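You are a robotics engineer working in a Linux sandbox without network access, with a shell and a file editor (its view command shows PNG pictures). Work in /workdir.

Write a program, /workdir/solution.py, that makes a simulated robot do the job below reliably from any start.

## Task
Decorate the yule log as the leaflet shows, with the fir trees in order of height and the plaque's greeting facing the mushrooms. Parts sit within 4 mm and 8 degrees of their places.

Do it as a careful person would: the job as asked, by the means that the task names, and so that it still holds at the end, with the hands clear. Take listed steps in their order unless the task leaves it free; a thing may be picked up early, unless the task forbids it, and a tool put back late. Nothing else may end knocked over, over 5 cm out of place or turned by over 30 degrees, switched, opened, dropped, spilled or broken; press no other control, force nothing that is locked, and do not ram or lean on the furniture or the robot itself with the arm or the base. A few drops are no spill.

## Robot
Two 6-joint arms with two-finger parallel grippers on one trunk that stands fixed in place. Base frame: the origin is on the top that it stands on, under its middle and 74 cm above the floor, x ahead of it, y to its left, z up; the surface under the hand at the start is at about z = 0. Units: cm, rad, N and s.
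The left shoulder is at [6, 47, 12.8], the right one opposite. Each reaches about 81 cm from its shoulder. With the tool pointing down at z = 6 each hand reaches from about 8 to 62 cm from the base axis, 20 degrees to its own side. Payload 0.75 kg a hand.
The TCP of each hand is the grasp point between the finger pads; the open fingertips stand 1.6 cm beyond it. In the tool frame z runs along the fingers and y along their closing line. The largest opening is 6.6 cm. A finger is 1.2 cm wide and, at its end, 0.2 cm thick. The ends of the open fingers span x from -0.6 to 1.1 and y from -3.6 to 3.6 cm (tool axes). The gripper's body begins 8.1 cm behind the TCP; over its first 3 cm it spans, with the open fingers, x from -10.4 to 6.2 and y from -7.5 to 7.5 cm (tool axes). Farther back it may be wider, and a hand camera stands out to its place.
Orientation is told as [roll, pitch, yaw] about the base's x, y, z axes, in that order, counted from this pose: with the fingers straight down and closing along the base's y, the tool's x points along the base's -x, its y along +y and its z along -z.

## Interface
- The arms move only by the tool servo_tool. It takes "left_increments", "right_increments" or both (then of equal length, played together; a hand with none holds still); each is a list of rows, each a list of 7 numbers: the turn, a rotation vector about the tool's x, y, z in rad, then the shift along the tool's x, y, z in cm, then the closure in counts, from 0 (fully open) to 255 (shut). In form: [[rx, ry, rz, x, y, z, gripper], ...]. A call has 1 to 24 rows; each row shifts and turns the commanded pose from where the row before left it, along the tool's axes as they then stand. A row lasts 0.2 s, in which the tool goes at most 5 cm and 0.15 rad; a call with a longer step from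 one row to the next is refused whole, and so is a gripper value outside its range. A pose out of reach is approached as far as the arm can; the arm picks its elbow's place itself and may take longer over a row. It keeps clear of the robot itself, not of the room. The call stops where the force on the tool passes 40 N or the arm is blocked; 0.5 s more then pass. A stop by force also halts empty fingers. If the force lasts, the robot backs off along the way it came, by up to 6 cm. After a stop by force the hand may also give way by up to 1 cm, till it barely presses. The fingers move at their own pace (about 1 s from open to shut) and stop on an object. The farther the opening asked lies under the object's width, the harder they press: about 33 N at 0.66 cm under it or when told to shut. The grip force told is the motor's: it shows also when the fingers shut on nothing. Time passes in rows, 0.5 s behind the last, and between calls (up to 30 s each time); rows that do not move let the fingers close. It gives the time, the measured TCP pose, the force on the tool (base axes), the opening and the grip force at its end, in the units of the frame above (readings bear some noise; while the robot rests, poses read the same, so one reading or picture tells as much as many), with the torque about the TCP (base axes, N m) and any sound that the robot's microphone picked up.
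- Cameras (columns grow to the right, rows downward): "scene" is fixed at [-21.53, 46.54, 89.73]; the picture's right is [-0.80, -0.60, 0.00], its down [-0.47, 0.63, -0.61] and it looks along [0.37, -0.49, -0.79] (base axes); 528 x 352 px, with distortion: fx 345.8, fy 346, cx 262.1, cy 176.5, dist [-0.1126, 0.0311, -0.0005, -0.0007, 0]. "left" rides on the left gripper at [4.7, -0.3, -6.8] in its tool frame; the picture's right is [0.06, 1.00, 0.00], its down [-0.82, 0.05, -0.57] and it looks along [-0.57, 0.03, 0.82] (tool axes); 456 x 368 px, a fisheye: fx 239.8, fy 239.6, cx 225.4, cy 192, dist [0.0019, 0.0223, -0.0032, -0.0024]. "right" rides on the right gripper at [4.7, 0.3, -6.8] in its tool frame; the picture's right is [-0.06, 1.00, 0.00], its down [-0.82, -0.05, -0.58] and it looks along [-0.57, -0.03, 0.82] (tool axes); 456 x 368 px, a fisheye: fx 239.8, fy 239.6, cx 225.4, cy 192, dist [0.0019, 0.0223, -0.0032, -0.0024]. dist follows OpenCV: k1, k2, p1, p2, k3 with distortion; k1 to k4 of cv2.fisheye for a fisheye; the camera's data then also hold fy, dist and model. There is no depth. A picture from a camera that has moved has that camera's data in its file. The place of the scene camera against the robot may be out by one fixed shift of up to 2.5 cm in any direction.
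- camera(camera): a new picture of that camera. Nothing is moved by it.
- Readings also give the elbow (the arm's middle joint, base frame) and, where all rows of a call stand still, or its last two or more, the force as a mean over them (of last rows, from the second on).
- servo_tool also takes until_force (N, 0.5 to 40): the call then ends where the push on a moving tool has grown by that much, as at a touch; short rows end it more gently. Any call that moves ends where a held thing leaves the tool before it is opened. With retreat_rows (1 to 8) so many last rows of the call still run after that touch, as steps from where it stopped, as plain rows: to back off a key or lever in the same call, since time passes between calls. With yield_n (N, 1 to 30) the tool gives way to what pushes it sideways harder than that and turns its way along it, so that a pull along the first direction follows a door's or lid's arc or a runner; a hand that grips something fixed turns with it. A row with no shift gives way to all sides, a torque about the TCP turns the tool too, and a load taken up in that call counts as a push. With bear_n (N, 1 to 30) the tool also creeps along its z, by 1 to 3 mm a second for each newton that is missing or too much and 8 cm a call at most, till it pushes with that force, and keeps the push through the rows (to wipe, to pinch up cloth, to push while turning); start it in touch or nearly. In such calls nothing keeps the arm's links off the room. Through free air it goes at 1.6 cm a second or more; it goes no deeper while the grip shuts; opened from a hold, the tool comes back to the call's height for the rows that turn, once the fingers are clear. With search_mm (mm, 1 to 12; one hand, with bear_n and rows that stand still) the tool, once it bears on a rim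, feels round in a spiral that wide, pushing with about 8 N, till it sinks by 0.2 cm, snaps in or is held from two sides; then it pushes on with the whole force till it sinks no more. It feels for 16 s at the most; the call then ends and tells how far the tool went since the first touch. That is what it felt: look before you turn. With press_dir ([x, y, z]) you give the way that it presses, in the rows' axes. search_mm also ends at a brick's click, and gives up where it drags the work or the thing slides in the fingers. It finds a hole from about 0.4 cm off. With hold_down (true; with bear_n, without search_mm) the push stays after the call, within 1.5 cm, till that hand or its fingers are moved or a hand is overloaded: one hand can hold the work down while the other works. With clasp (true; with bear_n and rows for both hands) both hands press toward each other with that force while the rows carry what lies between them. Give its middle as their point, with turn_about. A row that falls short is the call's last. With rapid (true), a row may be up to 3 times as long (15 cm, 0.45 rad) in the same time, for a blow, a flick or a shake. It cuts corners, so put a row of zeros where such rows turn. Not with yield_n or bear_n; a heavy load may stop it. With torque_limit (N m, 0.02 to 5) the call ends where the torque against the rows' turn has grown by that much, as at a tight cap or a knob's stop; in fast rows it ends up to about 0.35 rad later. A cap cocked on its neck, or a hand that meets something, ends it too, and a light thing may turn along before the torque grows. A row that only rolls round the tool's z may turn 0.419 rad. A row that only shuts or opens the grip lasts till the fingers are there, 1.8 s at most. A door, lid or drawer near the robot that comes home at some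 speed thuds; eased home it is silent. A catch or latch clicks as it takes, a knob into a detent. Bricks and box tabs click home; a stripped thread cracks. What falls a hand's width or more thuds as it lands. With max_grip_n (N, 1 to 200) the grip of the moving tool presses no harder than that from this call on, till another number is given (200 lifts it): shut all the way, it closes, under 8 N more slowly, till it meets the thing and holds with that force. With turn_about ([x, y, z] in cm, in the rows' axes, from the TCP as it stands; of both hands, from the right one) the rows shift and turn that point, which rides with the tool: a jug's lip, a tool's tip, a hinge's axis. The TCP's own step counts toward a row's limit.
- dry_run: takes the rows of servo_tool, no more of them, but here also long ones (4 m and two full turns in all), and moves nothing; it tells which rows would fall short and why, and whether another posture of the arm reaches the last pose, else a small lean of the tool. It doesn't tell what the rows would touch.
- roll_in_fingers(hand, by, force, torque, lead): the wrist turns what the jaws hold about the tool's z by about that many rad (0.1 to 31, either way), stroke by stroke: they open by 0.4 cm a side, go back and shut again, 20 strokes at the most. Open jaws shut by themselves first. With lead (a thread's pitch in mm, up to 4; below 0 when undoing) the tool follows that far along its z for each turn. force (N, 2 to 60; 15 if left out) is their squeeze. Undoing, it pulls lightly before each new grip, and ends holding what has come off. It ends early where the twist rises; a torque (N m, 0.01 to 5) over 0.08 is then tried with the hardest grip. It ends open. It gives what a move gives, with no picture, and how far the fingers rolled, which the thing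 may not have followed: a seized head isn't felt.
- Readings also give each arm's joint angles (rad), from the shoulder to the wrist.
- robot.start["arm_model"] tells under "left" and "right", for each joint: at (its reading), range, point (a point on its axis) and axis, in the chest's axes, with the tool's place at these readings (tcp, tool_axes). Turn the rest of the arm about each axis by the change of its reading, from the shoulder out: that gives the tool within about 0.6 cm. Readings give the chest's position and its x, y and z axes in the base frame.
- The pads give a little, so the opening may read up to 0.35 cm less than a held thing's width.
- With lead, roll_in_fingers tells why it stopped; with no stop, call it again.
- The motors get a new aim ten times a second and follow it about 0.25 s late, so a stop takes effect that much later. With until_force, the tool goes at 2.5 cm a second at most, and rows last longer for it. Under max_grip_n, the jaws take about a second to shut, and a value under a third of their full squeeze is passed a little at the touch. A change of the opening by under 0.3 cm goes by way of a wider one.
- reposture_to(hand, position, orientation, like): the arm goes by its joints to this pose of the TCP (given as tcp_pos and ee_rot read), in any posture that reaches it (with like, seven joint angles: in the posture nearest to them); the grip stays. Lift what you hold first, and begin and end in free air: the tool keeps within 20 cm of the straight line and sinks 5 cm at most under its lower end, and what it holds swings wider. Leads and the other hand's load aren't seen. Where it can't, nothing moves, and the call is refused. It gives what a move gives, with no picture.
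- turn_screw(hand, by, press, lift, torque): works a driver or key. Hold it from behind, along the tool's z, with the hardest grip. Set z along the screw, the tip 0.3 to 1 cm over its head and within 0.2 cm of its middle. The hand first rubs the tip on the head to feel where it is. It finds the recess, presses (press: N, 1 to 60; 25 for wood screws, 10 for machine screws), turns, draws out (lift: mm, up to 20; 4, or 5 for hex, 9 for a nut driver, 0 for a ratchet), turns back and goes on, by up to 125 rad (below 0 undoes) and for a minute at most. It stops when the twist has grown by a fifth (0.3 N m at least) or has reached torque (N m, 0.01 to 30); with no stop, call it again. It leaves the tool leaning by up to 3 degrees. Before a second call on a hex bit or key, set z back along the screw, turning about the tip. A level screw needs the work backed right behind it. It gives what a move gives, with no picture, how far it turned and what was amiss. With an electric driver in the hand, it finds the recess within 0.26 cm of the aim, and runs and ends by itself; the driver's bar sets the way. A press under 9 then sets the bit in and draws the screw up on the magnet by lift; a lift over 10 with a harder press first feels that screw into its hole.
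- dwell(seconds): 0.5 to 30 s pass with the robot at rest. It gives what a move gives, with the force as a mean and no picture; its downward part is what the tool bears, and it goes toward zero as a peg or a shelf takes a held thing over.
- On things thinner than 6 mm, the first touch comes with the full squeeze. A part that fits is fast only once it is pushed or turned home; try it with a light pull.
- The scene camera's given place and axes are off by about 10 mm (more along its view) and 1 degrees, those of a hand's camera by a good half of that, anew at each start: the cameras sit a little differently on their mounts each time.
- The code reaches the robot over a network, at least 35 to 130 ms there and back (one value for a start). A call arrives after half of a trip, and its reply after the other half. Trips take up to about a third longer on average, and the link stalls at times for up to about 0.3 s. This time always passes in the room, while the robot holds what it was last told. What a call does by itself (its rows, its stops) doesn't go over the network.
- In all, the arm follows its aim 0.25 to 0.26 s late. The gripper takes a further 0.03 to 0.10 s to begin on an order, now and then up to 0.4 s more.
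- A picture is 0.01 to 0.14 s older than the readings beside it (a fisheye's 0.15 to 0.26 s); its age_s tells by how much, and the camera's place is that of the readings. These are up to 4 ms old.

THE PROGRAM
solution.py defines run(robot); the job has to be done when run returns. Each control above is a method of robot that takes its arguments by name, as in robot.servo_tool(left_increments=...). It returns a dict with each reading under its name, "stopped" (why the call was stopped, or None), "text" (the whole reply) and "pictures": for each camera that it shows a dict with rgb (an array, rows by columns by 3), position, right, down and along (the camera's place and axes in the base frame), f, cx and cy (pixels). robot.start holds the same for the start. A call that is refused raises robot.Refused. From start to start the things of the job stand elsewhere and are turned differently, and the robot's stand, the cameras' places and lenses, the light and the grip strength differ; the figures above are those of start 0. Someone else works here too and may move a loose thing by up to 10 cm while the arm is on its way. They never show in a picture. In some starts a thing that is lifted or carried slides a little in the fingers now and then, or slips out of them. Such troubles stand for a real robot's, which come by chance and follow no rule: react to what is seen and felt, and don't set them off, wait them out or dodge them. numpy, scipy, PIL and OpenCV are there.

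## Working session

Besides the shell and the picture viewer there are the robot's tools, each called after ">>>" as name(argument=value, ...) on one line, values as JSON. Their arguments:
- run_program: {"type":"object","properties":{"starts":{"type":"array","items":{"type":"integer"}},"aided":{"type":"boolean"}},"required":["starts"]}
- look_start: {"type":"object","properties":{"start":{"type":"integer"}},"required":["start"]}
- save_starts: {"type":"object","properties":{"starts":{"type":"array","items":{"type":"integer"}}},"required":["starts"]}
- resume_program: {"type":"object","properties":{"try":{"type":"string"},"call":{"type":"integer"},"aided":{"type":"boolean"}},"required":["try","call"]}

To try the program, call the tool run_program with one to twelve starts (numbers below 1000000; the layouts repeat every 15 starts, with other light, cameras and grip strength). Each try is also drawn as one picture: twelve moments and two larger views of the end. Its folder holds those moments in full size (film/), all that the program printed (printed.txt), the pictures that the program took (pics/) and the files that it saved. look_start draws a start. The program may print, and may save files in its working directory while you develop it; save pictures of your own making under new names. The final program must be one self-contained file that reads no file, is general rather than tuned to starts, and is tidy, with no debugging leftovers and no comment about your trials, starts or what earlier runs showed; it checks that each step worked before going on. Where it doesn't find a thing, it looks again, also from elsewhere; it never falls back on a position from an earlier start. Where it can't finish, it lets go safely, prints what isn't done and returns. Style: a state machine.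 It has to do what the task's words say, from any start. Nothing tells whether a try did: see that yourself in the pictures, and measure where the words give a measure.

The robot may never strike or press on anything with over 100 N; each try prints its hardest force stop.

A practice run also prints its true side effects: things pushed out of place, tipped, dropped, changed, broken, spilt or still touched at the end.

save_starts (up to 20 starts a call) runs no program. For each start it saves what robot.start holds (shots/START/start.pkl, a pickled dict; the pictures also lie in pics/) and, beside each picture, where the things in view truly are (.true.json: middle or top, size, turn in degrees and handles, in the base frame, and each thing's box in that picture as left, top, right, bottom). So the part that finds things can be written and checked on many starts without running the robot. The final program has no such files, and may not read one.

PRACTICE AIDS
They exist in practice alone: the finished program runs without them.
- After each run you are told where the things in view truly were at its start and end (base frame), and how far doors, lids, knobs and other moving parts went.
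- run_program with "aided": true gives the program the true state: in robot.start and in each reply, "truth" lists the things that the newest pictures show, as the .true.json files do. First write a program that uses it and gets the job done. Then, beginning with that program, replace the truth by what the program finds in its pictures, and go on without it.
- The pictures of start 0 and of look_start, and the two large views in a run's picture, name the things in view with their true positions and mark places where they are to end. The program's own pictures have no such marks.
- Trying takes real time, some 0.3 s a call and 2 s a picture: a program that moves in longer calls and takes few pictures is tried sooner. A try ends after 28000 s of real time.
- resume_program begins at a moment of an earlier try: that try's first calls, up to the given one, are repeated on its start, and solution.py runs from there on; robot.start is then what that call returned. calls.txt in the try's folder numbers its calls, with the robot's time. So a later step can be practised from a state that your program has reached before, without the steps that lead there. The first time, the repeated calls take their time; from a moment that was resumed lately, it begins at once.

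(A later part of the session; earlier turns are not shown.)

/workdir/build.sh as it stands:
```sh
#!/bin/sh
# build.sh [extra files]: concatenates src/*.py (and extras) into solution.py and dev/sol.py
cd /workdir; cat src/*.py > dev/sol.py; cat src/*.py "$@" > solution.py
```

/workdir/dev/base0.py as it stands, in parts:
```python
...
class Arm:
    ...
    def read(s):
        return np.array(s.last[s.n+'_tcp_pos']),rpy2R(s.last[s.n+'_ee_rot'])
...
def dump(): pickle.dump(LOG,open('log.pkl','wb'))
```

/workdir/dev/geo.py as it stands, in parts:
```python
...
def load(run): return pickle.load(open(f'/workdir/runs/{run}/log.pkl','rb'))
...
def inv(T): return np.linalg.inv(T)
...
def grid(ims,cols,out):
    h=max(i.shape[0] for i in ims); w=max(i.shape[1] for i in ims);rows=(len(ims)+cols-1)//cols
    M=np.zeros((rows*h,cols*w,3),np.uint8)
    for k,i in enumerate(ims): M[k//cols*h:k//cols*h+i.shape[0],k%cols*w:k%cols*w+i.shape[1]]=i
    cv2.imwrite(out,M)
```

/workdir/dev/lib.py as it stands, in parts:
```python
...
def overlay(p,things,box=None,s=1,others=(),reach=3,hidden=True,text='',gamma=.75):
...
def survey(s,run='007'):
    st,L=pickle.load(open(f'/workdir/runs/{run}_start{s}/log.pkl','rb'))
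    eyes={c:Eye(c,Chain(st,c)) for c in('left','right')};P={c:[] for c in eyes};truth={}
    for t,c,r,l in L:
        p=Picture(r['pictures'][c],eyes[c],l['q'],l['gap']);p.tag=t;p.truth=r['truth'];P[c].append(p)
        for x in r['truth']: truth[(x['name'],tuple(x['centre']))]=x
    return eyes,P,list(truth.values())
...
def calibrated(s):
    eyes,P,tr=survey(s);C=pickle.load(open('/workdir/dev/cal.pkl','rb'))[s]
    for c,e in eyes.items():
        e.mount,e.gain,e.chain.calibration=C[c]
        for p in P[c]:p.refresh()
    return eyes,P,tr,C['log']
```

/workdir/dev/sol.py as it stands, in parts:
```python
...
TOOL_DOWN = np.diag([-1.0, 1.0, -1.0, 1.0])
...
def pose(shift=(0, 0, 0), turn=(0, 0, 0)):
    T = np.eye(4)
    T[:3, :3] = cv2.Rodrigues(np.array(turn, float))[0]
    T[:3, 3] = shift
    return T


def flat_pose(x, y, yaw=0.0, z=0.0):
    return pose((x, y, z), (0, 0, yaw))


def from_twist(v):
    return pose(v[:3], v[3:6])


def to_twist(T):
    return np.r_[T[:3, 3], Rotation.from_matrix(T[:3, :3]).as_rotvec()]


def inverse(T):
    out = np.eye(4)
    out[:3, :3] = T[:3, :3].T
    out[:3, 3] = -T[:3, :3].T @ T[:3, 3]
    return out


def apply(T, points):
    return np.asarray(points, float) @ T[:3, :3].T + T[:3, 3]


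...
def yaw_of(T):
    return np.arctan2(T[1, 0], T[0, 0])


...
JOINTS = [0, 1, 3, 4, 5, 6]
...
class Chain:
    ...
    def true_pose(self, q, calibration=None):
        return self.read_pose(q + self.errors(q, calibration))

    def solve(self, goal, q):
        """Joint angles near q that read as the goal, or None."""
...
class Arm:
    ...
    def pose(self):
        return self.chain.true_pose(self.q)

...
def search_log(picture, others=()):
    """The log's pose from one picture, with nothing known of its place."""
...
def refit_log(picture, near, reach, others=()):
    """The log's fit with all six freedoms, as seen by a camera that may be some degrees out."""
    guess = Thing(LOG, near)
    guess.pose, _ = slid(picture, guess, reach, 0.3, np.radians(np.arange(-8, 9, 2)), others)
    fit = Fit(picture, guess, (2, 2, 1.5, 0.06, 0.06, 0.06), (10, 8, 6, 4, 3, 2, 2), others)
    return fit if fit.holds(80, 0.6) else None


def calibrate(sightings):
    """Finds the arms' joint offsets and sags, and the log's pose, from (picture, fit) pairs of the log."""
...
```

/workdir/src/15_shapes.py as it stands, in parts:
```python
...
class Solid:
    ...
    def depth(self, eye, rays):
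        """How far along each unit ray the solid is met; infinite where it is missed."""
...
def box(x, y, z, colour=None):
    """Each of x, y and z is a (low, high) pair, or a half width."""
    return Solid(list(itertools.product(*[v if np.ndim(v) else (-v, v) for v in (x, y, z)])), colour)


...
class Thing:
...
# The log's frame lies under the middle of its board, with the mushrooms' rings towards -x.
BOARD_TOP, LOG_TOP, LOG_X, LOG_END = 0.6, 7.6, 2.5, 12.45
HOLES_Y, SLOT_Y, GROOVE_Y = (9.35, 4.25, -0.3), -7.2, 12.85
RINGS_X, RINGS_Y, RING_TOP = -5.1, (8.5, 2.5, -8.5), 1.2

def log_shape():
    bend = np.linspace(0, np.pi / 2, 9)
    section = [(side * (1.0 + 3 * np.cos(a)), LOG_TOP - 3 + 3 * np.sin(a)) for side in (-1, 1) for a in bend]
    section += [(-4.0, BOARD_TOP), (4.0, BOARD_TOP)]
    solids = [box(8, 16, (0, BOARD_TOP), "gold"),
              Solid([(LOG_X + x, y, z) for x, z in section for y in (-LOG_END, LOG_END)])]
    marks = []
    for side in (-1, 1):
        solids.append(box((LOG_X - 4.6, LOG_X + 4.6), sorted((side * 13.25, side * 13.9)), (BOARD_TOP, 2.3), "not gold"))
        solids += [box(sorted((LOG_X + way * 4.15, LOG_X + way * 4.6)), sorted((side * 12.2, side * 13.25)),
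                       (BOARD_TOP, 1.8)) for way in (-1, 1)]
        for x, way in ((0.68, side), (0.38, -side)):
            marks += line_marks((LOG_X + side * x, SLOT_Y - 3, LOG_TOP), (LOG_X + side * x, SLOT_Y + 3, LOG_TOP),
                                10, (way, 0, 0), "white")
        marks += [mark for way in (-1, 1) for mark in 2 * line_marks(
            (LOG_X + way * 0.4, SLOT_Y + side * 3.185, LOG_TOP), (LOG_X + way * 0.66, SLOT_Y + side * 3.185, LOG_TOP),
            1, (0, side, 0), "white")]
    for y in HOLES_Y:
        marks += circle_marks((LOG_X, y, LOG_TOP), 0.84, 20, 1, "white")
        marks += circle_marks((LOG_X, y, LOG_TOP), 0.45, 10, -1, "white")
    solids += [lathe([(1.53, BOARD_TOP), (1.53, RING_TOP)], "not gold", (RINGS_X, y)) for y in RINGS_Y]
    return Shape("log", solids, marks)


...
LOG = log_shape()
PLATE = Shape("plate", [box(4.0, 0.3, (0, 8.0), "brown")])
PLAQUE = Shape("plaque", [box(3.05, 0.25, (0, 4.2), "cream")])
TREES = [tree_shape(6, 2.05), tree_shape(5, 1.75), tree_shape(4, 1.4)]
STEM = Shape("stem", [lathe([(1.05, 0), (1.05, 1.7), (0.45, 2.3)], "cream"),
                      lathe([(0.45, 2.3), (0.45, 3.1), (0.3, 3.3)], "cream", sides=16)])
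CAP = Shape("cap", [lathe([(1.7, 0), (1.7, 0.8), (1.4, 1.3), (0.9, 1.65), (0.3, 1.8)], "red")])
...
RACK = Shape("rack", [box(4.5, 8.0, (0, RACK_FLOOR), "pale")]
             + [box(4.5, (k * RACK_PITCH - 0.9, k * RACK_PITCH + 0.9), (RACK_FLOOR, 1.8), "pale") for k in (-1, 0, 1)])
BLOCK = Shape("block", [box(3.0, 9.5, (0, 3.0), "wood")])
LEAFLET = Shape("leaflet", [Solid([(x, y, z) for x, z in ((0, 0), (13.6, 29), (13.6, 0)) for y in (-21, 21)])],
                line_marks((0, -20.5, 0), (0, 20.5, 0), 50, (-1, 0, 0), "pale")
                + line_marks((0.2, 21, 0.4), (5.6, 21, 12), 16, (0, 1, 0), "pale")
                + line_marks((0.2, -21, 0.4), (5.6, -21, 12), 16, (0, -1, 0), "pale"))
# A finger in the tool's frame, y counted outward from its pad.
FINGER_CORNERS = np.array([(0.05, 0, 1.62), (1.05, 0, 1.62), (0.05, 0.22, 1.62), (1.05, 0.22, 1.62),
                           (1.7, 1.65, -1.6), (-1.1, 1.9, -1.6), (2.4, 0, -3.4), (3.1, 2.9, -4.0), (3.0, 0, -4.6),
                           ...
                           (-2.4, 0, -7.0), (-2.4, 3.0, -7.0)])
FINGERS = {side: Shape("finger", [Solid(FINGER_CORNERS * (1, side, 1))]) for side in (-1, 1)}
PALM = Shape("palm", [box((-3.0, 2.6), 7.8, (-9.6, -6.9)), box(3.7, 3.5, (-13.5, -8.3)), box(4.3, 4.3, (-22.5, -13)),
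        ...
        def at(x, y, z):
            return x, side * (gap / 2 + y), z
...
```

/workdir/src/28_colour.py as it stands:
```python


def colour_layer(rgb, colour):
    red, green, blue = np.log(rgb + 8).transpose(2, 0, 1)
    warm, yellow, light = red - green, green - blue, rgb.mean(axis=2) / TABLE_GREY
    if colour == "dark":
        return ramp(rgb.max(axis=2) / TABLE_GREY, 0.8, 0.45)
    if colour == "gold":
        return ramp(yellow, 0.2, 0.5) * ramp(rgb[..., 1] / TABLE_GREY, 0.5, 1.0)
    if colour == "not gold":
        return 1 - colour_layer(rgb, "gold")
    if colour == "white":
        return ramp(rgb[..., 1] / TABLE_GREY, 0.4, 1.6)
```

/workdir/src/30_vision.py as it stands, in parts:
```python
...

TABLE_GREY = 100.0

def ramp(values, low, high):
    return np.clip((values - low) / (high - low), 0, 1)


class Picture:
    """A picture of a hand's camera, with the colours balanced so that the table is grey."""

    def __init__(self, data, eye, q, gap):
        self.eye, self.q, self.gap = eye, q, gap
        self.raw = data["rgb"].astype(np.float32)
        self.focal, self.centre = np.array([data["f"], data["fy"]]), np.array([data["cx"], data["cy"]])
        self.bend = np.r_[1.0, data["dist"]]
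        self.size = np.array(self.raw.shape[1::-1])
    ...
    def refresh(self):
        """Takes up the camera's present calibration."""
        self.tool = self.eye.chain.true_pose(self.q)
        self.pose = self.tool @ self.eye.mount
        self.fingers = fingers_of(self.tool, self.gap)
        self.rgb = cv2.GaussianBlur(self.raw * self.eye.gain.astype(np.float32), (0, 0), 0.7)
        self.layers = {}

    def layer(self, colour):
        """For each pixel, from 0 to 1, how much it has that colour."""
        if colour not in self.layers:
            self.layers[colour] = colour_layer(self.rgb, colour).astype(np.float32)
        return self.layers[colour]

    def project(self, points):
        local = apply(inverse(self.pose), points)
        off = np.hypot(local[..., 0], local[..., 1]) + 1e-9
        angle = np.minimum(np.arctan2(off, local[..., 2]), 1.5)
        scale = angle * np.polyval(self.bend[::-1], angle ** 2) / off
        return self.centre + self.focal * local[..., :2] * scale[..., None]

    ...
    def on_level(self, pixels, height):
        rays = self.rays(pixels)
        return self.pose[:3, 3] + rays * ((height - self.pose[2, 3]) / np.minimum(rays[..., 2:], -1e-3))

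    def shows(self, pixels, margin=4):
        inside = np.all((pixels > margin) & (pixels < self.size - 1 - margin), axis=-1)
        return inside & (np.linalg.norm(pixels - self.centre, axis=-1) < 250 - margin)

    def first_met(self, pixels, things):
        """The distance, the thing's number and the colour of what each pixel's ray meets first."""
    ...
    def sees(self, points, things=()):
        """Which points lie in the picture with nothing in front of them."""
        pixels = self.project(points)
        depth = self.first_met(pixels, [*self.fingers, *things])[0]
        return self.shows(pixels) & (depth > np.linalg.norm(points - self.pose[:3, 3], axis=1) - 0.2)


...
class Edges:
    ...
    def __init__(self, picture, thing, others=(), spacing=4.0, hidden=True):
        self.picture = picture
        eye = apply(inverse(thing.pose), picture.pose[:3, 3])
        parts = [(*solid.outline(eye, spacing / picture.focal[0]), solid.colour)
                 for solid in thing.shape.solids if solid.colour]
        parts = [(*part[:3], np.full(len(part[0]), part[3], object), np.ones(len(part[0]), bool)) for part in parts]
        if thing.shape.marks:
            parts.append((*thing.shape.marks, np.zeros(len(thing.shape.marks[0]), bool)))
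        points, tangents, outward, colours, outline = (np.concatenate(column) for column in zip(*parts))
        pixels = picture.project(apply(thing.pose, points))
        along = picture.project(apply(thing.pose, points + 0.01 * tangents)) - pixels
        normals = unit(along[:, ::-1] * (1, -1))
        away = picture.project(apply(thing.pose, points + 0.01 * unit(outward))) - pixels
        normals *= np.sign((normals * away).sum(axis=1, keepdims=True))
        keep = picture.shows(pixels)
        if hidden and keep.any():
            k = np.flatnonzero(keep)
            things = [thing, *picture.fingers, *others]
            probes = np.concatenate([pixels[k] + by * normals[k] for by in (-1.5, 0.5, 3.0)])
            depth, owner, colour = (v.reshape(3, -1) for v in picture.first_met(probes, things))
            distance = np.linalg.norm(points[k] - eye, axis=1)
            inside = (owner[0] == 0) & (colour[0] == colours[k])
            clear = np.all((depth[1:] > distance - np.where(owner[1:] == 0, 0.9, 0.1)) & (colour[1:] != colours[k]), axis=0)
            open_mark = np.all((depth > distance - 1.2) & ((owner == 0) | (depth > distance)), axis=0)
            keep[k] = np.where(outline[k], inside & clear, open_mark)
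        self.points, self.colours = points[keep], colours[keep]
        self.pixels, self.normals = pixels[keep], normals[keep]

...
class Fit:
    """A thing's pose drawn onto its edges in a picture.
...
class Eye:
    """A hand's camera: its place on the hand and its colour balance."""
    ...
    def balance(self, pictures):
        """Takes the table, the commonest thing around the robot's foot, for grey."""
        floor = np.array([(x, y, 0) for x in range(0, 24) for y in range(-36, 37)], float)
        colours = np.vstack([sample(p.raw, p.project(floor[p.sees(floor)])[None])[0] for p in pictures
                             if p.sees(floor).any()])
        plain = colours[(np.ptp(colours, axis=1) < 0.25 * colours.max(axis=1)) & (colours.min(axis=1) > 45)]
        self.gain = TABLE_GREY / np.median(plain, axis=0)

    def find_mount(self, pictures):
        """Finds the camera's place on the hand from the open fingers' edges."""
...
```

View /workdir/view/a.png

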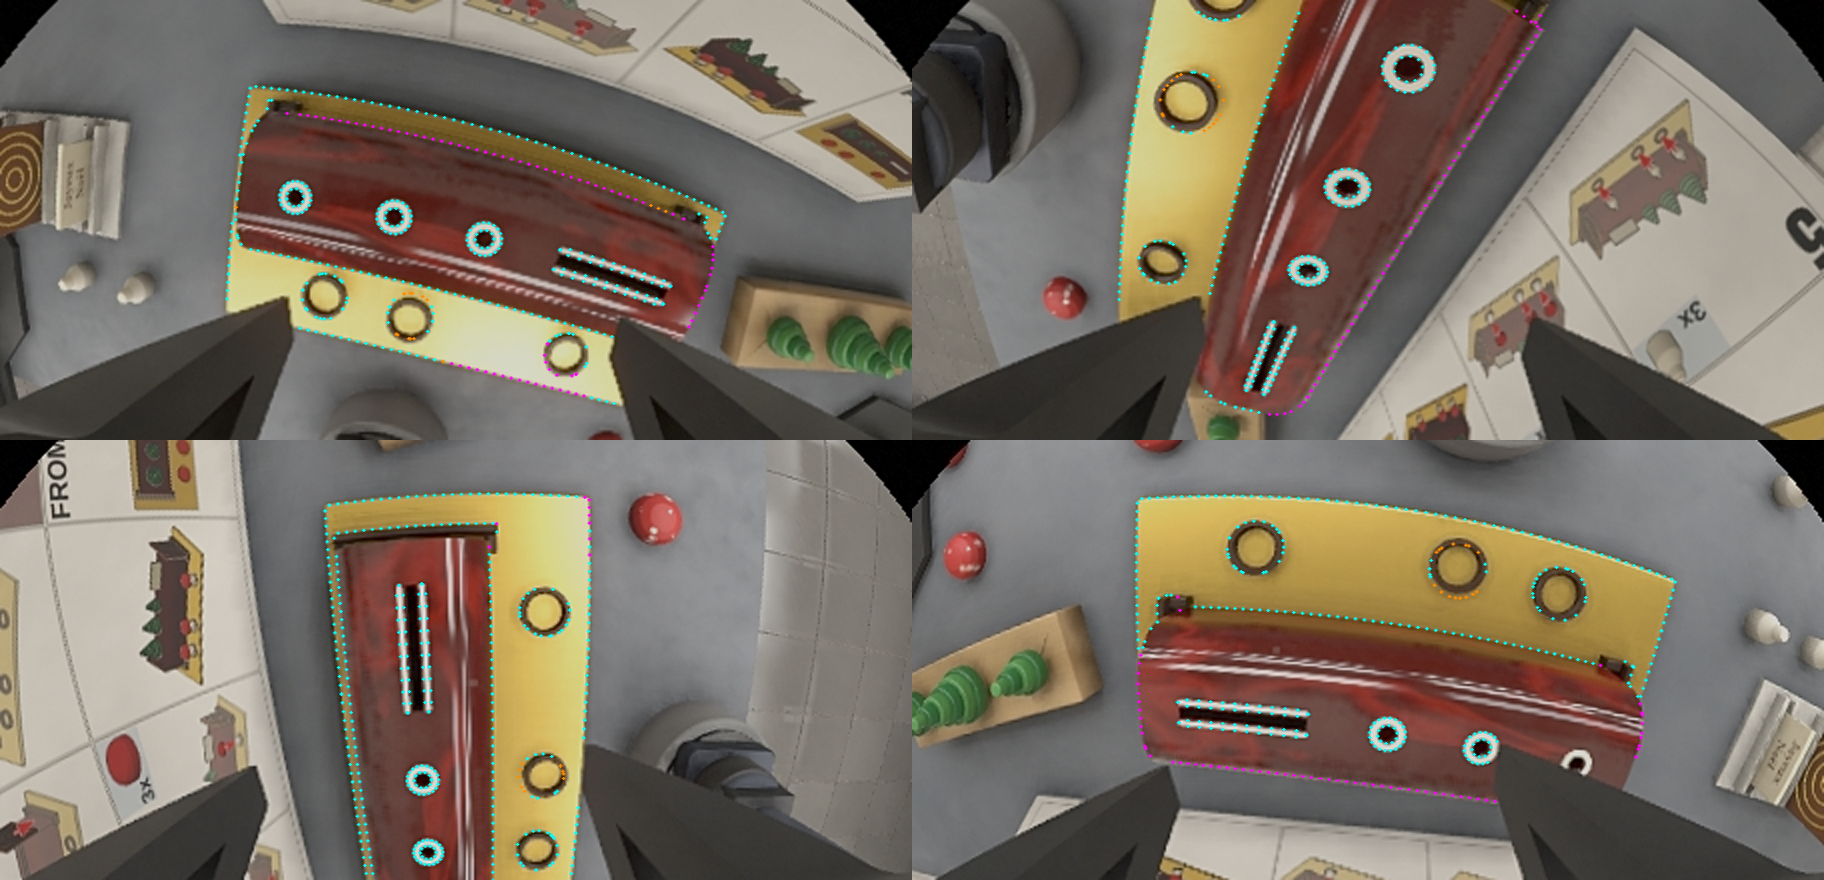

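```bash
cd /workdir; python3 - <<'E'
s=open('src/15_shapes.py').read()
s=s.replace("0.6, 7.6, 2.5, 12.45","0.6, 7.58, 2.55, 12.5").replace("(9.35, 4.25, -0.3), -7.2, 12.85","(9.34, 4.22, -0.3), -7.24, 12.9").replace("-5.1, (8.5, 2.5, -8.5), 1.2","-5.06, (8.53, 2.53, -8.55), 1.3")
s=s.replace('box(8, 16, (0, BOARD_TOP), "gold")','box(8, 16, (0.15, BOARD_TOP), "gold")').replace("for y in (-LOG_END, LOG_END)])]",'for y in (-LOG_END, LOG_END)], "not gold")]')
s=s.replace("(LOG_X - 4.6, LOG_X + 4.6), sorted((side * 13.25, side * 13.9)), (BOARD_TOP, 2.3)","(LOG_X - 4.66, LOG_X + 4.66), sorted((side * 13.3, side * 13.95)), (BOARD_TOP, 2.0)").replace("1.53","1.52").replace("way * 4.6)), sorted((side * 12.2, side * 13.25)","way * 4.66)), sorted((side * 12.2, side * 13.3)")
open('src/15_shapes.py','w').write(s)
s=open('src/30_vision.py').read()
s=s.replace("""            clear = np.all((depth[1:] > distance - np.where(owner[1:] == 0, 0.9, 0.1)) & (colour[1:] != colours[k]), axis=0)
""","""            clear = np.all((depth[1:] > distance - np.where(owner[1:] == 0, 0.9, 0.1)) & (colour[1:] != colours[k]), axis=0)
            clear &= (colours[k] != "not gold") | (colour[2] == "gold")
""")
open('src/30_vision.py','w').write(s)
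s=open('src/28_colour.py').read()
s=s.replace('return ramp(yellow, 0.2, 0.5) * ramp(rgb[..., 1] / TABLE_GREY, 0.5, 1.0)','return ramp(yellow + 0.3 * ramp(light, 1.4, 1.9), 0.25, 0.5) * ramp(rgb[..., 1] / TABLE_GREY, 0.45, 0.8) * ramp(yellow, 0.04, 0.1)')
open('src/28_colour.py','w').write(s)
E
./build.sh; cd dev; cat > t2.py <<'E'
from lib import *
out={};RES={};ALL={}
for s in range(12):
    eyes,P,tr=survey(s);t=time.time();S=[]
    for c,e in eyes.items():
        e.balance(P[c][:3]);e.find_mount(P[c][:4])
        for p in P[c]:p.refresh()
        f=search_log(P[c][2]);near=f.pose
        for k,p in enumerate(P[c]):
            f=refit_log(p,near,3.6) if k else None
            if f:S.append((p,f));p.k=k
    seen=[inverse(p.pose)@f.pose for p,f in S];ALL[s]=[(p.eye.name,p.k,p.q,p.eye.mount@x,f.information,p.eye.chain) for (p,f),x in zip(S,seen)]
    lg,res=calibrate(S);T=[x for x in tr if x['name']=='yule log'][0]
    print(s,len(S),'log err',lg[:2,3]-T['centre'][:2],np.degrees([yaw_of(lg)]),'res',res.round(1))
    out[s]={c:(e.mount,e.gain,e.chain.calibration) for c,e in eyes.items()};out[s]['log']=lg
    for (p,f),x in zip(S,seen):
        p.refresh();RES.setdefault((p.eye.name,p.k),[]).append(to_twist(inverse(lg)@p.pose@x)*[10,10,10,57,57,57])
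for k,v in sorted(RES.items()):print(k,np.mean(v,0),np.std(v,0))
pickle.dump(out,open('cal.pkl','wb'));pickle.dump(ALL,open('all.pkl','wb'))
E
python3 t2.py
```

```text
0 14 log err [-0.43 -0.1 ] [-0.12] res [1.6 1.8 1.7 1.2 0.4 1.4 2.  2.1 1.5 1.7 1.3 0.8 1.9 2.8]
1 14 log err [-0.61  0.36] [0.73] res [1.  1.8 2.6 1.9 0.6 3.4 3.5 2.  2.  2.1 1.6 0.4 1.6 1.8]
2 14 log err [-0.99 -0.22] [0.26] res [2.  2.1 2.5 1.6 0.7 2.2 1.7 1.8 1.9 2.2 1.7 0.9 5.  2.8]
3 14 log err [-0.08  0.12] [0.06] res [2.  1.7 2.3 1.5 0.3 2.5 1.9 2.3 1.8 2.8 1.6 0.7 1.8 1.8]
4 14 log err [0.25 0.01] [-0.7] res [1.8 1.6 2.  1.6 0.4 1.8 2.  2.5 2.6 2.3 1.3 0.7 2.2 2.3]
5 14 log err [-0.54 -0.02] [0.37] res [1.1 1.9 1.5 1.6 0.4 1.6 2.6 1.5 2.  1.4 1.7 0.7 5.7 2.2]
6 14 log err [0.07 0.01] [0.5] res [2.2 1.9 2.9 1.4 0.5 1.7 2.  1.3 1.5 1.3 1.1 0.6 1.7 2.2]
7 14 log err [-0.47  0.02] [0.2] res [1.1 1.7 1.9 1.3 0.5 1.7 2.4 2.6 2.3 2.7 1.6 1.2 2.  1.9]
8 14 log err [-0.03  0.08] [0.31] res [1.5 2.1 2.  1.5 0.6 1.4 2.4 1.7 1.9 2.2 1.6 0.8 1.7 2.2]
9 14 log err [-0.02  0.02] [-0.52] res [1.4 1.2 2.  1.6 0.6 1.8 2.5 2.5 2.2 2.1 1.5 0.8 1.5 1.9]
10 14 log err [-0.2  -0.18] [0.61] res [1.6 2.3 2.5 2.1 0.6 2.  2.4 2.2 1.9 2.7 1.4 0.8 1.9 2.4]
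11 14 log err [ 0.24 -0.17] [0.47] res [2.4 1.7 2.7 1.9 0.7 2.  2.9 2.5 1.6 2.4 1.3 0.7 1.5 1.7]
('left', 1) [ 2.3   1.83 -0.16  0.04 -0.11  0.13] [0.52 0.76 0.31 0.1  0.06 0.09]
('left', 2) [ 0.59  2.97 -0.03  0.25 -0.09 -0.06] [0.51 0.4  0.38 0.07 0.11 0.06]
('left', 3) [ 3.45 -0.94  0.06 -0.22 -0.31 -0.05] [0.6  0.81 0.25 0.09 0.1  0.11]
('left', 4) [-2.52 -0.32  0.39  0.16  0.25 -0.05] [0.45 0.25 0.2  0.08 0.09 0.05]
('left', 5) [-0.08  0.7  -0.15  0.05  0.05  0.09] [0.13 0.32 0.16 0.1  0.12 0.06]
('left', 6) [-2.49 -1.41  0.02  0.07  0.05 -0.02] [1.29 0.33 0.5  0.1  0.78 0.11]
('left', 7) [-0.48 -4.17  0.05  0.58 -0.05  0.13] [0.46 1.22 1.34 0.51 0.64 0.14]
('right', 1) [ 2.99 -2.2  -0.23 -0.15 -0.16 -0.2 ] [0.57 0.67 0.33 0.09 0.12 0.11]
('right', 2) [ 0.95 -3.02 -0.19 -0.27 -0.11 -0.01] [0.36 0.57 0.33 0.1  0.08 0.05]
('right', 3) [ 3.38  1.01  0.04  0.19 -0.34 -0.08] [0.75 0.56 0.23 0.11 0.13 0.08]
('right', 4) [-2.14  0.24  0.72 -0.03  0.18  0.17] [0.31 0.51 0.29 0.12 0.13 0.11]
('right', 5) [-0.39 -0.59 -0.31 -0.2   0.17 -0.17] [0.2  0.49 0.22 0.09 0.09 0.1 ]
('right', 6) [-1.86  1.42 -0.1   0.05 -0.32  0.12] [1.76 0.3  0.84 0.08 1.43 0.07]
('right', 7) [-1.17  3.7   0.67 -0.03  0.31  0.08] [0.57 0.88 0.46 0.22 0.46 0.06]
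```

```bash
cd /workdir/dev; cat > t4.py <<'E'
from lib import *
ALL=pickle.load(open('all.pkl','rb'));C=pickle.load(open('cal.pkl','rb'))
un=np.diag(np.square([0.05]*3+[0.002]*3))
def res(s,v,g,raw=False):
    out=[v[3:]/np.tile([.035]*6+[.015]*3,2)]
    for (c,k,q,x,I,ch),W in zip(ALL[s],WW[s]):
        j=c=='right';d=to_twist(inverse(ch.true_pose(q,v[3+9*j:12+9*j])@from_twist(g[6*j:6*j+6])@x)@flat_pose(*v[:3]));out.append(d if raw else W@d)
    return np.concatenate(out)
WW={s:[np.linalg.cholesky(np.linalg.inv(np.linalg.inv(a[4]+np.eye(6))+un)).T for a in ALL[s]] for s in ALL}
V={s:np.r_[C[s]['log'][:2,3],yaw_of(C[s]['log']),C[s]['left'][2],C[s]['right'][2]] for s in ALL};g=np.zeros(12)
for it in range(4):
    A=np.diag(1/np.square(np.tile([.5,.5,.5,.02,.02,.002],2)));b=-A@g;K={}
    for s in ALL:
        r=res(s,V[s],g);J=np.array([(res(s,V[s],g+1e-5*a)-r)/1e-5 for a in np.eye(12)]).T;P=np.array([(res(s,V[s]+1e-5*a,g)-r)/1e-5 for a in np.eye(21)]).T
        w=1/np.sqrt(1+(r/2)**2);H=np.linalg.inv(P.T@(P*w[:,None]));B=J.T@(P*w[:,None]);h=-P.T@(w*r);A=A+J.T@(J*w[:,None])-B@H@B.T;b=b-J.T@(w*r)-B@H@h;K[s]=H,B,h
    x=np.linalg.solve(A,b);g+=x
    for s,(H,B,h) in K.items():V[s]+=H@(h-B.T@x)
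print((g*np.tile([1,1,1,57,57,57],2)).reshape(2,6),np.sqrt(np.diag(np.linalg.inv(A)))[:6]*[1,1,1,57,57,57])
RES={}
for s in ALL:
    for a,d in zip(ALL[s],res(s,V[s],g,True)[18:].reshape(-1,6)):RES.setdefault(a[:2],[]).append(d*[10,10,10,57,57,57])
    print(s,V[s][:2],np.degrees(np.r_[V[s][2:9],V[s][12:18]]).round(1),np.r_[V[s][9:12],V[s][18:]].round(4)*1e3)
for k,v in sorted(RES.items()):print(k,np.median(v,0),np.std(v,0))
E
python3 t4.py
```

```text
[[-0.23  0.07 -0.05  0.18 -0.3   0.01]
 [-0.22 -0.03 -0.11 -0.1  -0.32 -0.02]] [0.01 0.01 0.03 0.03 0.02 0.11]
0 [16.45 -2.3 ] [-0.1 -0.1 -0.3  0.7  0.3 -0.3 -0.7 -0.4 -0.1  0.4  0.3  0.7 -4.5] [ 0.4  1.   2.1 -4.3 -1.2 -0.6]
1 [16.25 -1.88] [ 0.7  1.   1.7 -0.9 -6.8  3.8  4.9  0.6  1.2 -0.7 -1.   0.1 -0.8] [-14.6  10.3   6.5 -13.5   7.4   3.9]
2 [15.87 -2.43] [ 0.3 -1.  -0.7  0.4  2.4  2.7 -2.1  0.2 -0.2  0.6 -1.2  2.1  3. ] [ 6.4 -0.7  2.3  0.8 -5.5 -2.1]
3 [16.79  2.96] [ 0.   0.6 -0.1  0.1 -2.5 -0.2 -2.  -1.3 -0.3  0.3  3.   0.4 -0.7] [ 0.2  3.5  6.2  2.9 -7.8 -1.7]
4 [17.16 -2.17] [-0.7  0.7 -0.2  0.5 -0.9 -2.8  0.1 -1.8 -0.3  0.   2.7  0.7 -0.4] [ 1.1 -3.6  1.6 -0.9 -1.5  4.3]
5 [16.35 -2.22] [ 0.4 -0.1  0.1 -0.1 -0.9  1.4  1.   0.7  1.1 -0.3 -2.4  1.2 -0.7] [-5.8  3.2  3.4 -9.  -0.4  0.8]
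6 [16.94  2.73] [ 0.4 -1.  -0.4  0.3  1.4 -0.1 -0.4 -0.3 -0.9  0.7  1.5 -2.  -2.3] [ 0.5  0.7  5.7  2.4 -1.1  0.8]
7 [16.35 -2.15] [ 0.2 -0.4 -0.   0.5 -0.4  1.7 -0.8 -0.4  0.4 -0.1  0.9  1.2 -1.8] [-2.9  3.2  1.3 -3.9  1.5 -2.3]
8 [16.81 -2.09] [ 0.3 -0.5 -0.6  0.4  0.5  0.1 -1.9 -0.9 -0.1  0.6  2.3 -0.5 -1.7] [ 2.4  0.7  1.6 -0.9 -4.9 -2.1]
9 [16.88 -2.17] [-0.5  1.1  0.1 -0.  -2.1 -1.5 -0.6 -1.2 -0.2  0.5  1.7  0.5  4.9] [-3.5 -3.1  0.4 -0.5 -1.4  1.2]
10 [16.63 -2.34] [ 0.6 -1.5 -1.5  0.9  3.5  0.6 -0.   0.6 -0.6  0.4 -0.6 -1.1  0. ] [ 9.   1.1  4.2  4.2 -1.1  4.3]
11 [17.14 -2.36] [ 0.5 -0.5 -0.1 -0.3  0.2 -0.7 -0.   1.   1.1 -0.5 -3.8 -0.9 -3.1] [-1.5  8.1  8.1 -5.1 -0.5  2.9]
('left', 1) [-0.14  0.71  0.88  0.11 -0.08 -0.15] [0.28 0.69 0.35 0.1  0.05 0.08]
('left', 2) [ 0.57 -0.89  0.22 -0.04 -0.09  0.06] [0.46 0.35 0.39 0.07 0.1  0.05]
('left', 3) [ 0.24  0.46 -0.24  0.02  0.07 -0.01] [0.46 0.62 0.21 0.1  0.09 0.08]
('left', 4) [-0.27 -0.3  -0.36  0.    0.12  0.05] [0.46 0.32 0.21 0.08 0.1  0.05]
('left', 5) [-0.44  0.1  -0.09  0.06  0.05  0.  ] [0.2  0.34 0.17 0.1  0.13 0.06]
('left', 6) [ 0.57 -0.16  0.39 -0.05  0.05  0.01] [1.27 0.34 0.56 0.11 0.79 0.11]
('left', 7) [-0.71  3.    0.68 -0.37  0.44 -0.13] [0.6  1.11 1.57 0.53 0.63 0.14]
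('right', 1) [-0.68 -0.52  0.49 -0.04 -0.01  0.21] [0.4  0.53 0.36 0.08 0.12 0.12]
('right', 2) [ 0.36  0.9   0.25  0.06 -0.02  0.01] [0.28 0.44 0.35 0.09 0.06 0.04]
('right', 3) [ 0.41 -0.23 -0.23 -0.03  0.04  0.06] [0.54 0.48 0.25 0.1  0.1  0.07]
('right', 4) [-0.41  0.37 -0.6  -0.02  0.14 -0.14] [0.35 0.54 0.28 0.12 0.12 0.11]
('right', 5) [-0.09 -0.06  0.1  -0.   -0.    0.12] [0.29 0.4  0.22 0.09 0.07 0.1 ]
('right', 6) [ 0.43  0.14  0.39  0.02  0.01 -0.15] [1.8  0.31 0.94 0.08 1.47 0.07]
('right', 7) [ 0.05 -2.83  0.23 -0.02  0.   -0.07] [0.6  0.88 0.52 0.24 0.45 0.06]
```

```bash
cd /workdir; python3 - <<'E'
import sys;sys.path.insert(0,'dev')
from lib import *
C=from_twist([-.225,0,0,0,-.0054,0])
for c in('left','right'):print(c,to_twist(C@from_twist(Eye.MOUNTS[c])).round(4).tolist())
s=open('src/30_vision.py').read()
for c in('left','right'):
    import re
    s=re.sub(r'"%s": \[[^\]]*\]'%c,'"%s": %s'%(c,[round(float(x),3 if k<3 else 4) for k,x in enumerate(to_twist(C@from_twist(Eye.MOUNTS[c])))]),s)
open('src/30_vision.py','w').write(s)
s=open('src/15_shapes.py').read()
def f(m):
    x,y,z=apply(C,[float(v) for v in m.groups()]);return f'at({x:.3f}, {y:.3f}, {z:.3f})'
s=re.sub(r'at\(([-\d.]+), ([-\d.]+), ([-\d.]+)\)',f,s)
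a=s.index('FINGER_CORNERS = ');b=s.index('FINGERS = ')
s=s[:a]+'''FINGER_CORNERS = np.array([(-0.18, 0, 1.62), (0.82, 0, 1.62), (-0.18, 0.22, 1.62), (0.82, 0.22, 1.62),
                           (1.5, 1.65, -1.6), (-1.3, 1.9, -1.6), (2.2, 0, -3.4), (2.9, 2.9, -4.0), (2.8, 0, -4.6),
                           (-3.0, 0.2, -4.5), (-3.0, 2.9, -4.5), (2.2, 0, -6.3), (2.2, 3.0, -6.3),
                           (-2.6, 0, -7.0), (-2.6, 3.0, -7.0)])
'''+s[b:]
open('src/15_shapes.py','w').write(s)
E
./build.sh; cd dev; cat >> lib.py <<'E'
def true_things(tr):
    out=[]
    for x in tr:
        n=x['name'];c=x['centre'];y=np.radians(x['yaw']);z=x['foot_top_z'][0]
        sh={'chocolate end plate':PLATE,'greeting plaque':PLAQUE,'tall fir tree':TREES[0],'medium fir tree':TREES[1],'small fir tree':TREES[2],'mushroom stem':STEM,'mushroom cap':CAP,'yule log':LOG,'tree block':BLOCK,'chocolate rack':RACK,'yule log leaflet':LEAFLET}[n]
        T=flat_pose(c[0],c[1],y+(0 if sh is PLAQUE else np.pi/2),z)
        if sh is LEAFLET:T=T@pose((-6.8,0,0))
        out.append(Thing(sh,T))
    return out
E
cat > t2.py <<'E'
from lib import *
out={}
for s in range(12):
    eyes,P,tr=survey(s);t=time.time();S=[];lg=[t for t in true_things(tr) if t.shape is LOG][0].pose
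    for c,e in eyes.items():
        e.balance(P[c][:3]);e.find_mount(P[c][:4]);S=[]
        for p in P[c]:p.refresh()
        for p in P[c][1:6]:
            f=refit_log(p,lg,3.6)
            if f:S.append((p,inverse(p.pose)@f.pose,np.linalg.cholesky(np.linalg.inv(np.linalg.inv(f.information+np.eye(6))+np.diag(np.square([.06]*3+[.002]*3)))).T))
        r=least_squares(lambda v:np.concatenate([v/([.035]*6+[.008]*3)]+[W@to_twist(inverse(e.chain.true_pose(p.q,v)@e.mount@x)@lg) for p,x,W in S]),np.zeros(9));e.chain.calibration=r.x
        print(s,c,len(S),round(r.fun[9:].std(),2),np.degrees(r.x[:6]),r.x[6:]*1e3)
    out[s]={c:(e.mount,e.gain,e.chain.calibration) for c,e in eyes.items()};out[s]['log']=lg
pickle.dump(out,open('cal.pkl','wb'))
E
python3 t2.py; cat > t5.py <<'E'
from lib import *
D={}
for s in range(12):
    eyes,P,tr,lg=calibrated(s);T=true_things(tr)
    for c in P:
        for k in(0,1,3,6):
            p=P[c][k];uv=np.stack(np.meshgrid(np.arange(0,456,2),np.arange(0,260,2)),-1);d,o,col=p.first_met(uv.reshape(-1,2),T+p.fingers)
            X=p.on_level(uv.reshape(-1,2),0)
            nm=np.array([t.shape.kind for t in T]+['finger']*2+['table'],object)[o]
            nm[(nm=='log')&(col=='gold')]='board';nm[(nm=='table')&~((X[:,0]>-3)&(X[:,0]<45)&(abs(X[:,1])<36)&(np.hypot(X[:,0],X[:,1])>7))]='x';nm=nm.reshape(uv.shape[:2]);nm[~p.shows(uv)]='x'
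            for n in set(nm.ravel())-{'x'}:
                m=cv2.erode((nm==n).astype(np.uint8),np.ones((3,3)))>0;D.setdefault(n,[]).append(p.rgb[0:260:2,::2][m][::1+m.sum()//300])
D={k:np.vstack(v) for k,v in D.items()};pickle.dump(D,open('col.pkl','wb'))
for k,v in D.items():
    l=np.log(v+8);q=lambda x:np.percentile(x,[2,15,50,85,98]);print(f'{k:8}',len(v),'warm',q(l[:,0]-l[:,1]),'yel',q(l[:,1]-l[:,2]),'light',q(v.mean(1)/100))
E
python3 t5.py
```

```text
left [4.522, -0.289, -6.8465, -0.4932, -0.4657, 1.4595]
right [4.5321, 0.29, -6.8504, -0.4741, -0.503, 1.574]
0 left 5 0.73 [-0.22 -0.59  0.82  0.4  -0.29 -0.75] [2.54 0.46 1.16]
0 right 5 0.83 [-0.39  0.03 -0.11  0.28  0.87 -4.71] [-3.87  1.89  1.16]
1 left 3 1.41 [ 0.75  2.4  -2.16 -6.87  4.19  4.05] [-10.94   2.    -0.21]
1 right 5 0.92 [ 0.08  0.3  -0.12 -0.83  0.22 -0.59] [-3.16  2.61  2.  ]
2 left 5 1.4 [-1.73 -0.91  0.47  2.19  2.73 -2.93] [ 8.1  -0.08  1.64]
2 right 5 0.84 [-0.42  0.68 -0.54 -1.26  2.35  2.55] [-5.84  1.06  1.03]
3 left 5 0.71 [ 0.82  0.22 -0.2  -2.33 -0.07 -1.88] [-2.61  1.87  2.33]
3 right 5 0.81 [-1.15 -0.9   0.49  3.15  0.51 -0.52] [ 8.16 -1.89  0.24]
4 left 5 1.83 [ 1.12 -0.31  0.46 -0.45 -2.61  1.06] [ 2.41 -1.08  0.7 ]
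4 right 5 0.86 [-1.12 -0.85  0.23  2.78  0.81 -0.49] [4.82 0.73 2.27]
5 left 5 1.14 [-0.28  0.07 -0.2  -1.    1.41  0.56] [-4.14  1.22  1.8 ]
5 right 5 0.89 [ 0.42  1.22 -0.72 -2.36  1.34 -0.66] [-9.06  1.33  1.43]
6 left 5 0.79 [-0.58 -0.93  0.56  1.5  -0.04 -0.46] [ 6.55 -0.16  1.92]
6 right 5 1.33 [ 0.07 -1.01  0.63  1.73 -1.92 -1.64] [3.12 0.5  0.83]
7 left 5 0.96 [-0.56  0.17  0.22 -0.51  1.82 -1.16] [-3.77  1.94  1.46]
7 right 5 0.8 [-0.7   0.16 -0.23  0.96  1.36 -1.87] [0.46 1.02 0.26]
8 left 5 0.75 [-0.18 -0.44  0.2   0.57  0.18 -1.86] [2.23 0.76 1.25]
8 right 5 1.08 [-0.69 -0.78  0.77  2.55 -0.43 -1.32] [ 5.71 -0.69  0.11]
9 left 5 1.22 [ 1.3  -0.06 -0.14 -1.78 -1.29  0.06] [-1.   -0.48  0.34]
9 right 5 0.7 [-0.76 -0.66  0.6   1.79  0.57  4.77] [4.79 0.35 1.34]
10 left 5 1.13 [-1.41 -1.99  1.19  3.49  0.64 -0.44] [13.31  0.29  1.87]
10 right 5 1.09 [ 0.55 -0.18 -0.22 -0.23 -0.77  0.43] [1.   1.38 2.37]
11 left 5 0.75 [ 0.01 -1.1   0.41  0.33 -0.7   0.05] [10.51  1.69  2.32]
11 right 5 1.68 [ 1.59  1.24 -0.93 -3.46 -0.54 -2.36] [-4.23  1.24  1.69]
table    28066 warm [-0.02 -0.01 -0.    0.01  0.04] yel [-0.02 -0.01 -0.    0.01  0.04] light [0.54 0.74 0.93 1.09 1.24]
plate    9857 warm [0.18 0.24 0.33 0.43 0.5 ] yel [0.17 0.26 0.4  0.6  0.75] light [0.35 0.45 0.62 0.78 0.98]
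board    24101 warm [-0.02  0.1   0.23  0.27  0.3 ] yel [0.33 0.64 0.87 0.92 1.02] light [0.62 0.9  1.36 1.93 2.27]
log      24676 warm [0.09 0.3  0.59 0.94 1.26] yel [0.04 0.11 0.17 0.49 0.85] light [0.1  0.24 0.49 0.86 1.75]
leaflet  24838 warm [0.02 0.04 0.05 0.16 0.35] yel [0.06 0.08 0.09 0.16 0.59] light [0.42 0.92 1.5  1.79 1.95]
stem     2084 warm [0.05 0.06 0.08 0.09 0.11] yel [0.1  0.13 0.15 0.18 0.2 ] light [0.58 0.9  1.23 1.7  2.09]
rack     14426 warm [0.03 0.04 0.05 0.06 0.08] yel [0.07 0.09 0.1  0.12 0.14] light [0.71 0.91 1.17 1.47 1.73]
plaque   3308 warm [0.06 0.08 0.1  0.12 0.15] yel [0.16 0.2  0.23 0.25 0.28] light [0.8  0.98 1.18 1.55 1.93]
finger   28076 warm [-0.    0.04  0.06  0.09  0.21] yel [-0.    0.07  0.1   0.14  0.24] light [0.13 0.23 0.31 0.91 1.69]
tree     10561 warm [-0.69 -0.59 -0.51 -0.43 -0.12] yel [0.5  0.57 0.64 0.73 0.81] light [0.32 0.43 0.58 0.73 0.9 ]
cap      6591 warm [0.43 0.82 1.04 1.22 1.3 ] yel [0.06 0.08 0.1  0.15 0.19] light [0.39 0.62 0.89 1.1  1.43]
block    13539 warm [0.2  0.22 0.25 0.26 0.29] yel [0.33 0.38 0.41 0.45 0.48] light [0.46 0.78 1.02 1.18 1.34]
```

```bash
cd /workdir; cat > src/28_colour.py <<'E'


# ---------------------------------------------------------------- colours

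TABLE_GREY = 100.0


def ramp(values, low, high):
    return np.clip((values - low) / (high - low), 0, 1)


def colour_layer(rgb, colour):
    """For each pixel of a balanced picture, from 0 to 1, how much it has that colour."""
    red, green, blue = np.log(rgb + 8).transpose(2, 0, 1)
    warm, yellow, light = red - green, green - blue, rgb.mean(axis=2) / TABLE_GREY
    if colour in ("gold", "not gold"):
        gold = (ramp(yellow + 0.3 * ramp(light, 1.4, 1.9), 0.25, 0.5) * ramp(yellow, 0.04, 0.1)
                * ramp(rgb[..., 1] / TABLE_GREY, 0.45, 0.8))
        return gold if colour == "gold" else 1 - gold
    return {
        "dark": lambda: ramp(rgb.max(axis=2) / TABLE_GREY, 0.8, 0.45),
        "white": lambda: ramp(rgb[..., 1] / TABLE_GREY, 0.4, 1.6),
        "green": lambda: ramp(-warm, 0.08, 0.35),
        "red": lambda: ramp(warm - 0.5 * yellow, 0.2, 0.6) * ramp(rgb[..., 0] / TABLE_GREY, 0.45, 0.75),
        "pale": lambda: ramp(yellow, 0.03, 0.07) * ramp(yellow, 0.45, 0.3) * ramp(warm, 0.24, 0.16) * ramp(light, 0.5, 0.8),
        "cream": lambda: ramp(yellow, 0.04, 0.11) * ramp(yellow, 0.45, 0.3) * ramp(warm, 0.24, 0.16) * ramp(light, 0.4, 0.7),
        "ivory": lambda: ramp(yellow, 0.12, 0.2) * ramp(yellow, 0.5, 0.35) * ramp(warm, 0.26, 0.18) * ramp(light, 0.45, 0.75),
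        "brown": lambda: ramp(warm, 0.12, 0.26) * ramp(yellow - warm, 0.5, 0.3) * ramp(warm - yellow, 0.5, 0.3),
        "wood": lambda: ramp(warm, 0.1, 0.2) * ramp(warm, 0.45, 0.33) * ramp(yellow, 0.2, 0.32) * ramp(yellow, 0.7, 0.55),
    }[colour]()
E
python3 - <<'E'
s=open('/workdir/src/30_vision.py').read()
a=s.index("TABLE_GREY = 100.0");b=s.index("class Picture")
s=s[:a]+s[b:]
s=s.replace('''        """For each pixel, from 0 to 1, how much it has that colour."""\n''','')
open('/workdir/src/30_vision.py','w').write(s)
s=open('/workdir/src/15_shapes.py').read()
s=s.replace('(0, 4.2), "cream")','(0, 4.2), "ivory")')
open('/workdir/src/15_shapes.py','w').write(s)
E
./build.sh; cd dev; cat >> lib.py <<'E'
def oldrun(run,s):
    eyes,P,tr,lg=calibrated(s);out=[]
    for d in pickle.load(open(f'/workdir/runs/{run}/log.pkl','rb')):
        c=d[1]
        if c=='scene' or len(d)<4 or not d[3]:continue
        e=eyes[c];r=d[3];read=pose(r[c+"_tcp_pos"],Rotation.from_euler("xyz",r[c+"_ee_rot"]).as_rotvec())
        q=e.chain.solve(read@TOOL_DOWN,np.array(r[c+"_joint angles"])[JOINTS]);p=Picture(d[2]['pictures'][c],e,q,r[c+'_finger_gap']);p.tag=d[0];out.append(p)
    return out,true_things(tr)
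E
cat > t6.py <<'E'
from lib import *
P,T=oldrun('004_start7',7);ims=[]
for sh in(TREES[0],TREES[2],STEM,CAP):
    C=[(np.linalg.norm(t.middle-p.pose[:3,3]),p,t) for p in P for t in T if t.shape is sh and p.sees(apply(t.pose,[[0,0,sh.height+.1],[1,0,sh.height/2],[-1,0,sh.height/2]]),[]).all() and p.shows(p.project(t.middle),35)]
    C.sort(key=lambda x:x[0])
    for d,p,t in C[:3]:
        f=Fit(p,t,(.5,.5,.2,.003,.003,.003));h=int(np.clip(240*sh.height*.55/d+240*1/d,20,80))
        ims.append(cv2.resize(overlay(p,[Thing(sh,f.pose)],(t.middle,h,h),400/(2*h),[o for o in T if o is not t],text=f'{d:.0f} {f.twist[:3]}'),(400,400)))
grid(ims,4,'../view/a.png')
E
python3 t6.py
```

```text
(no output)
```

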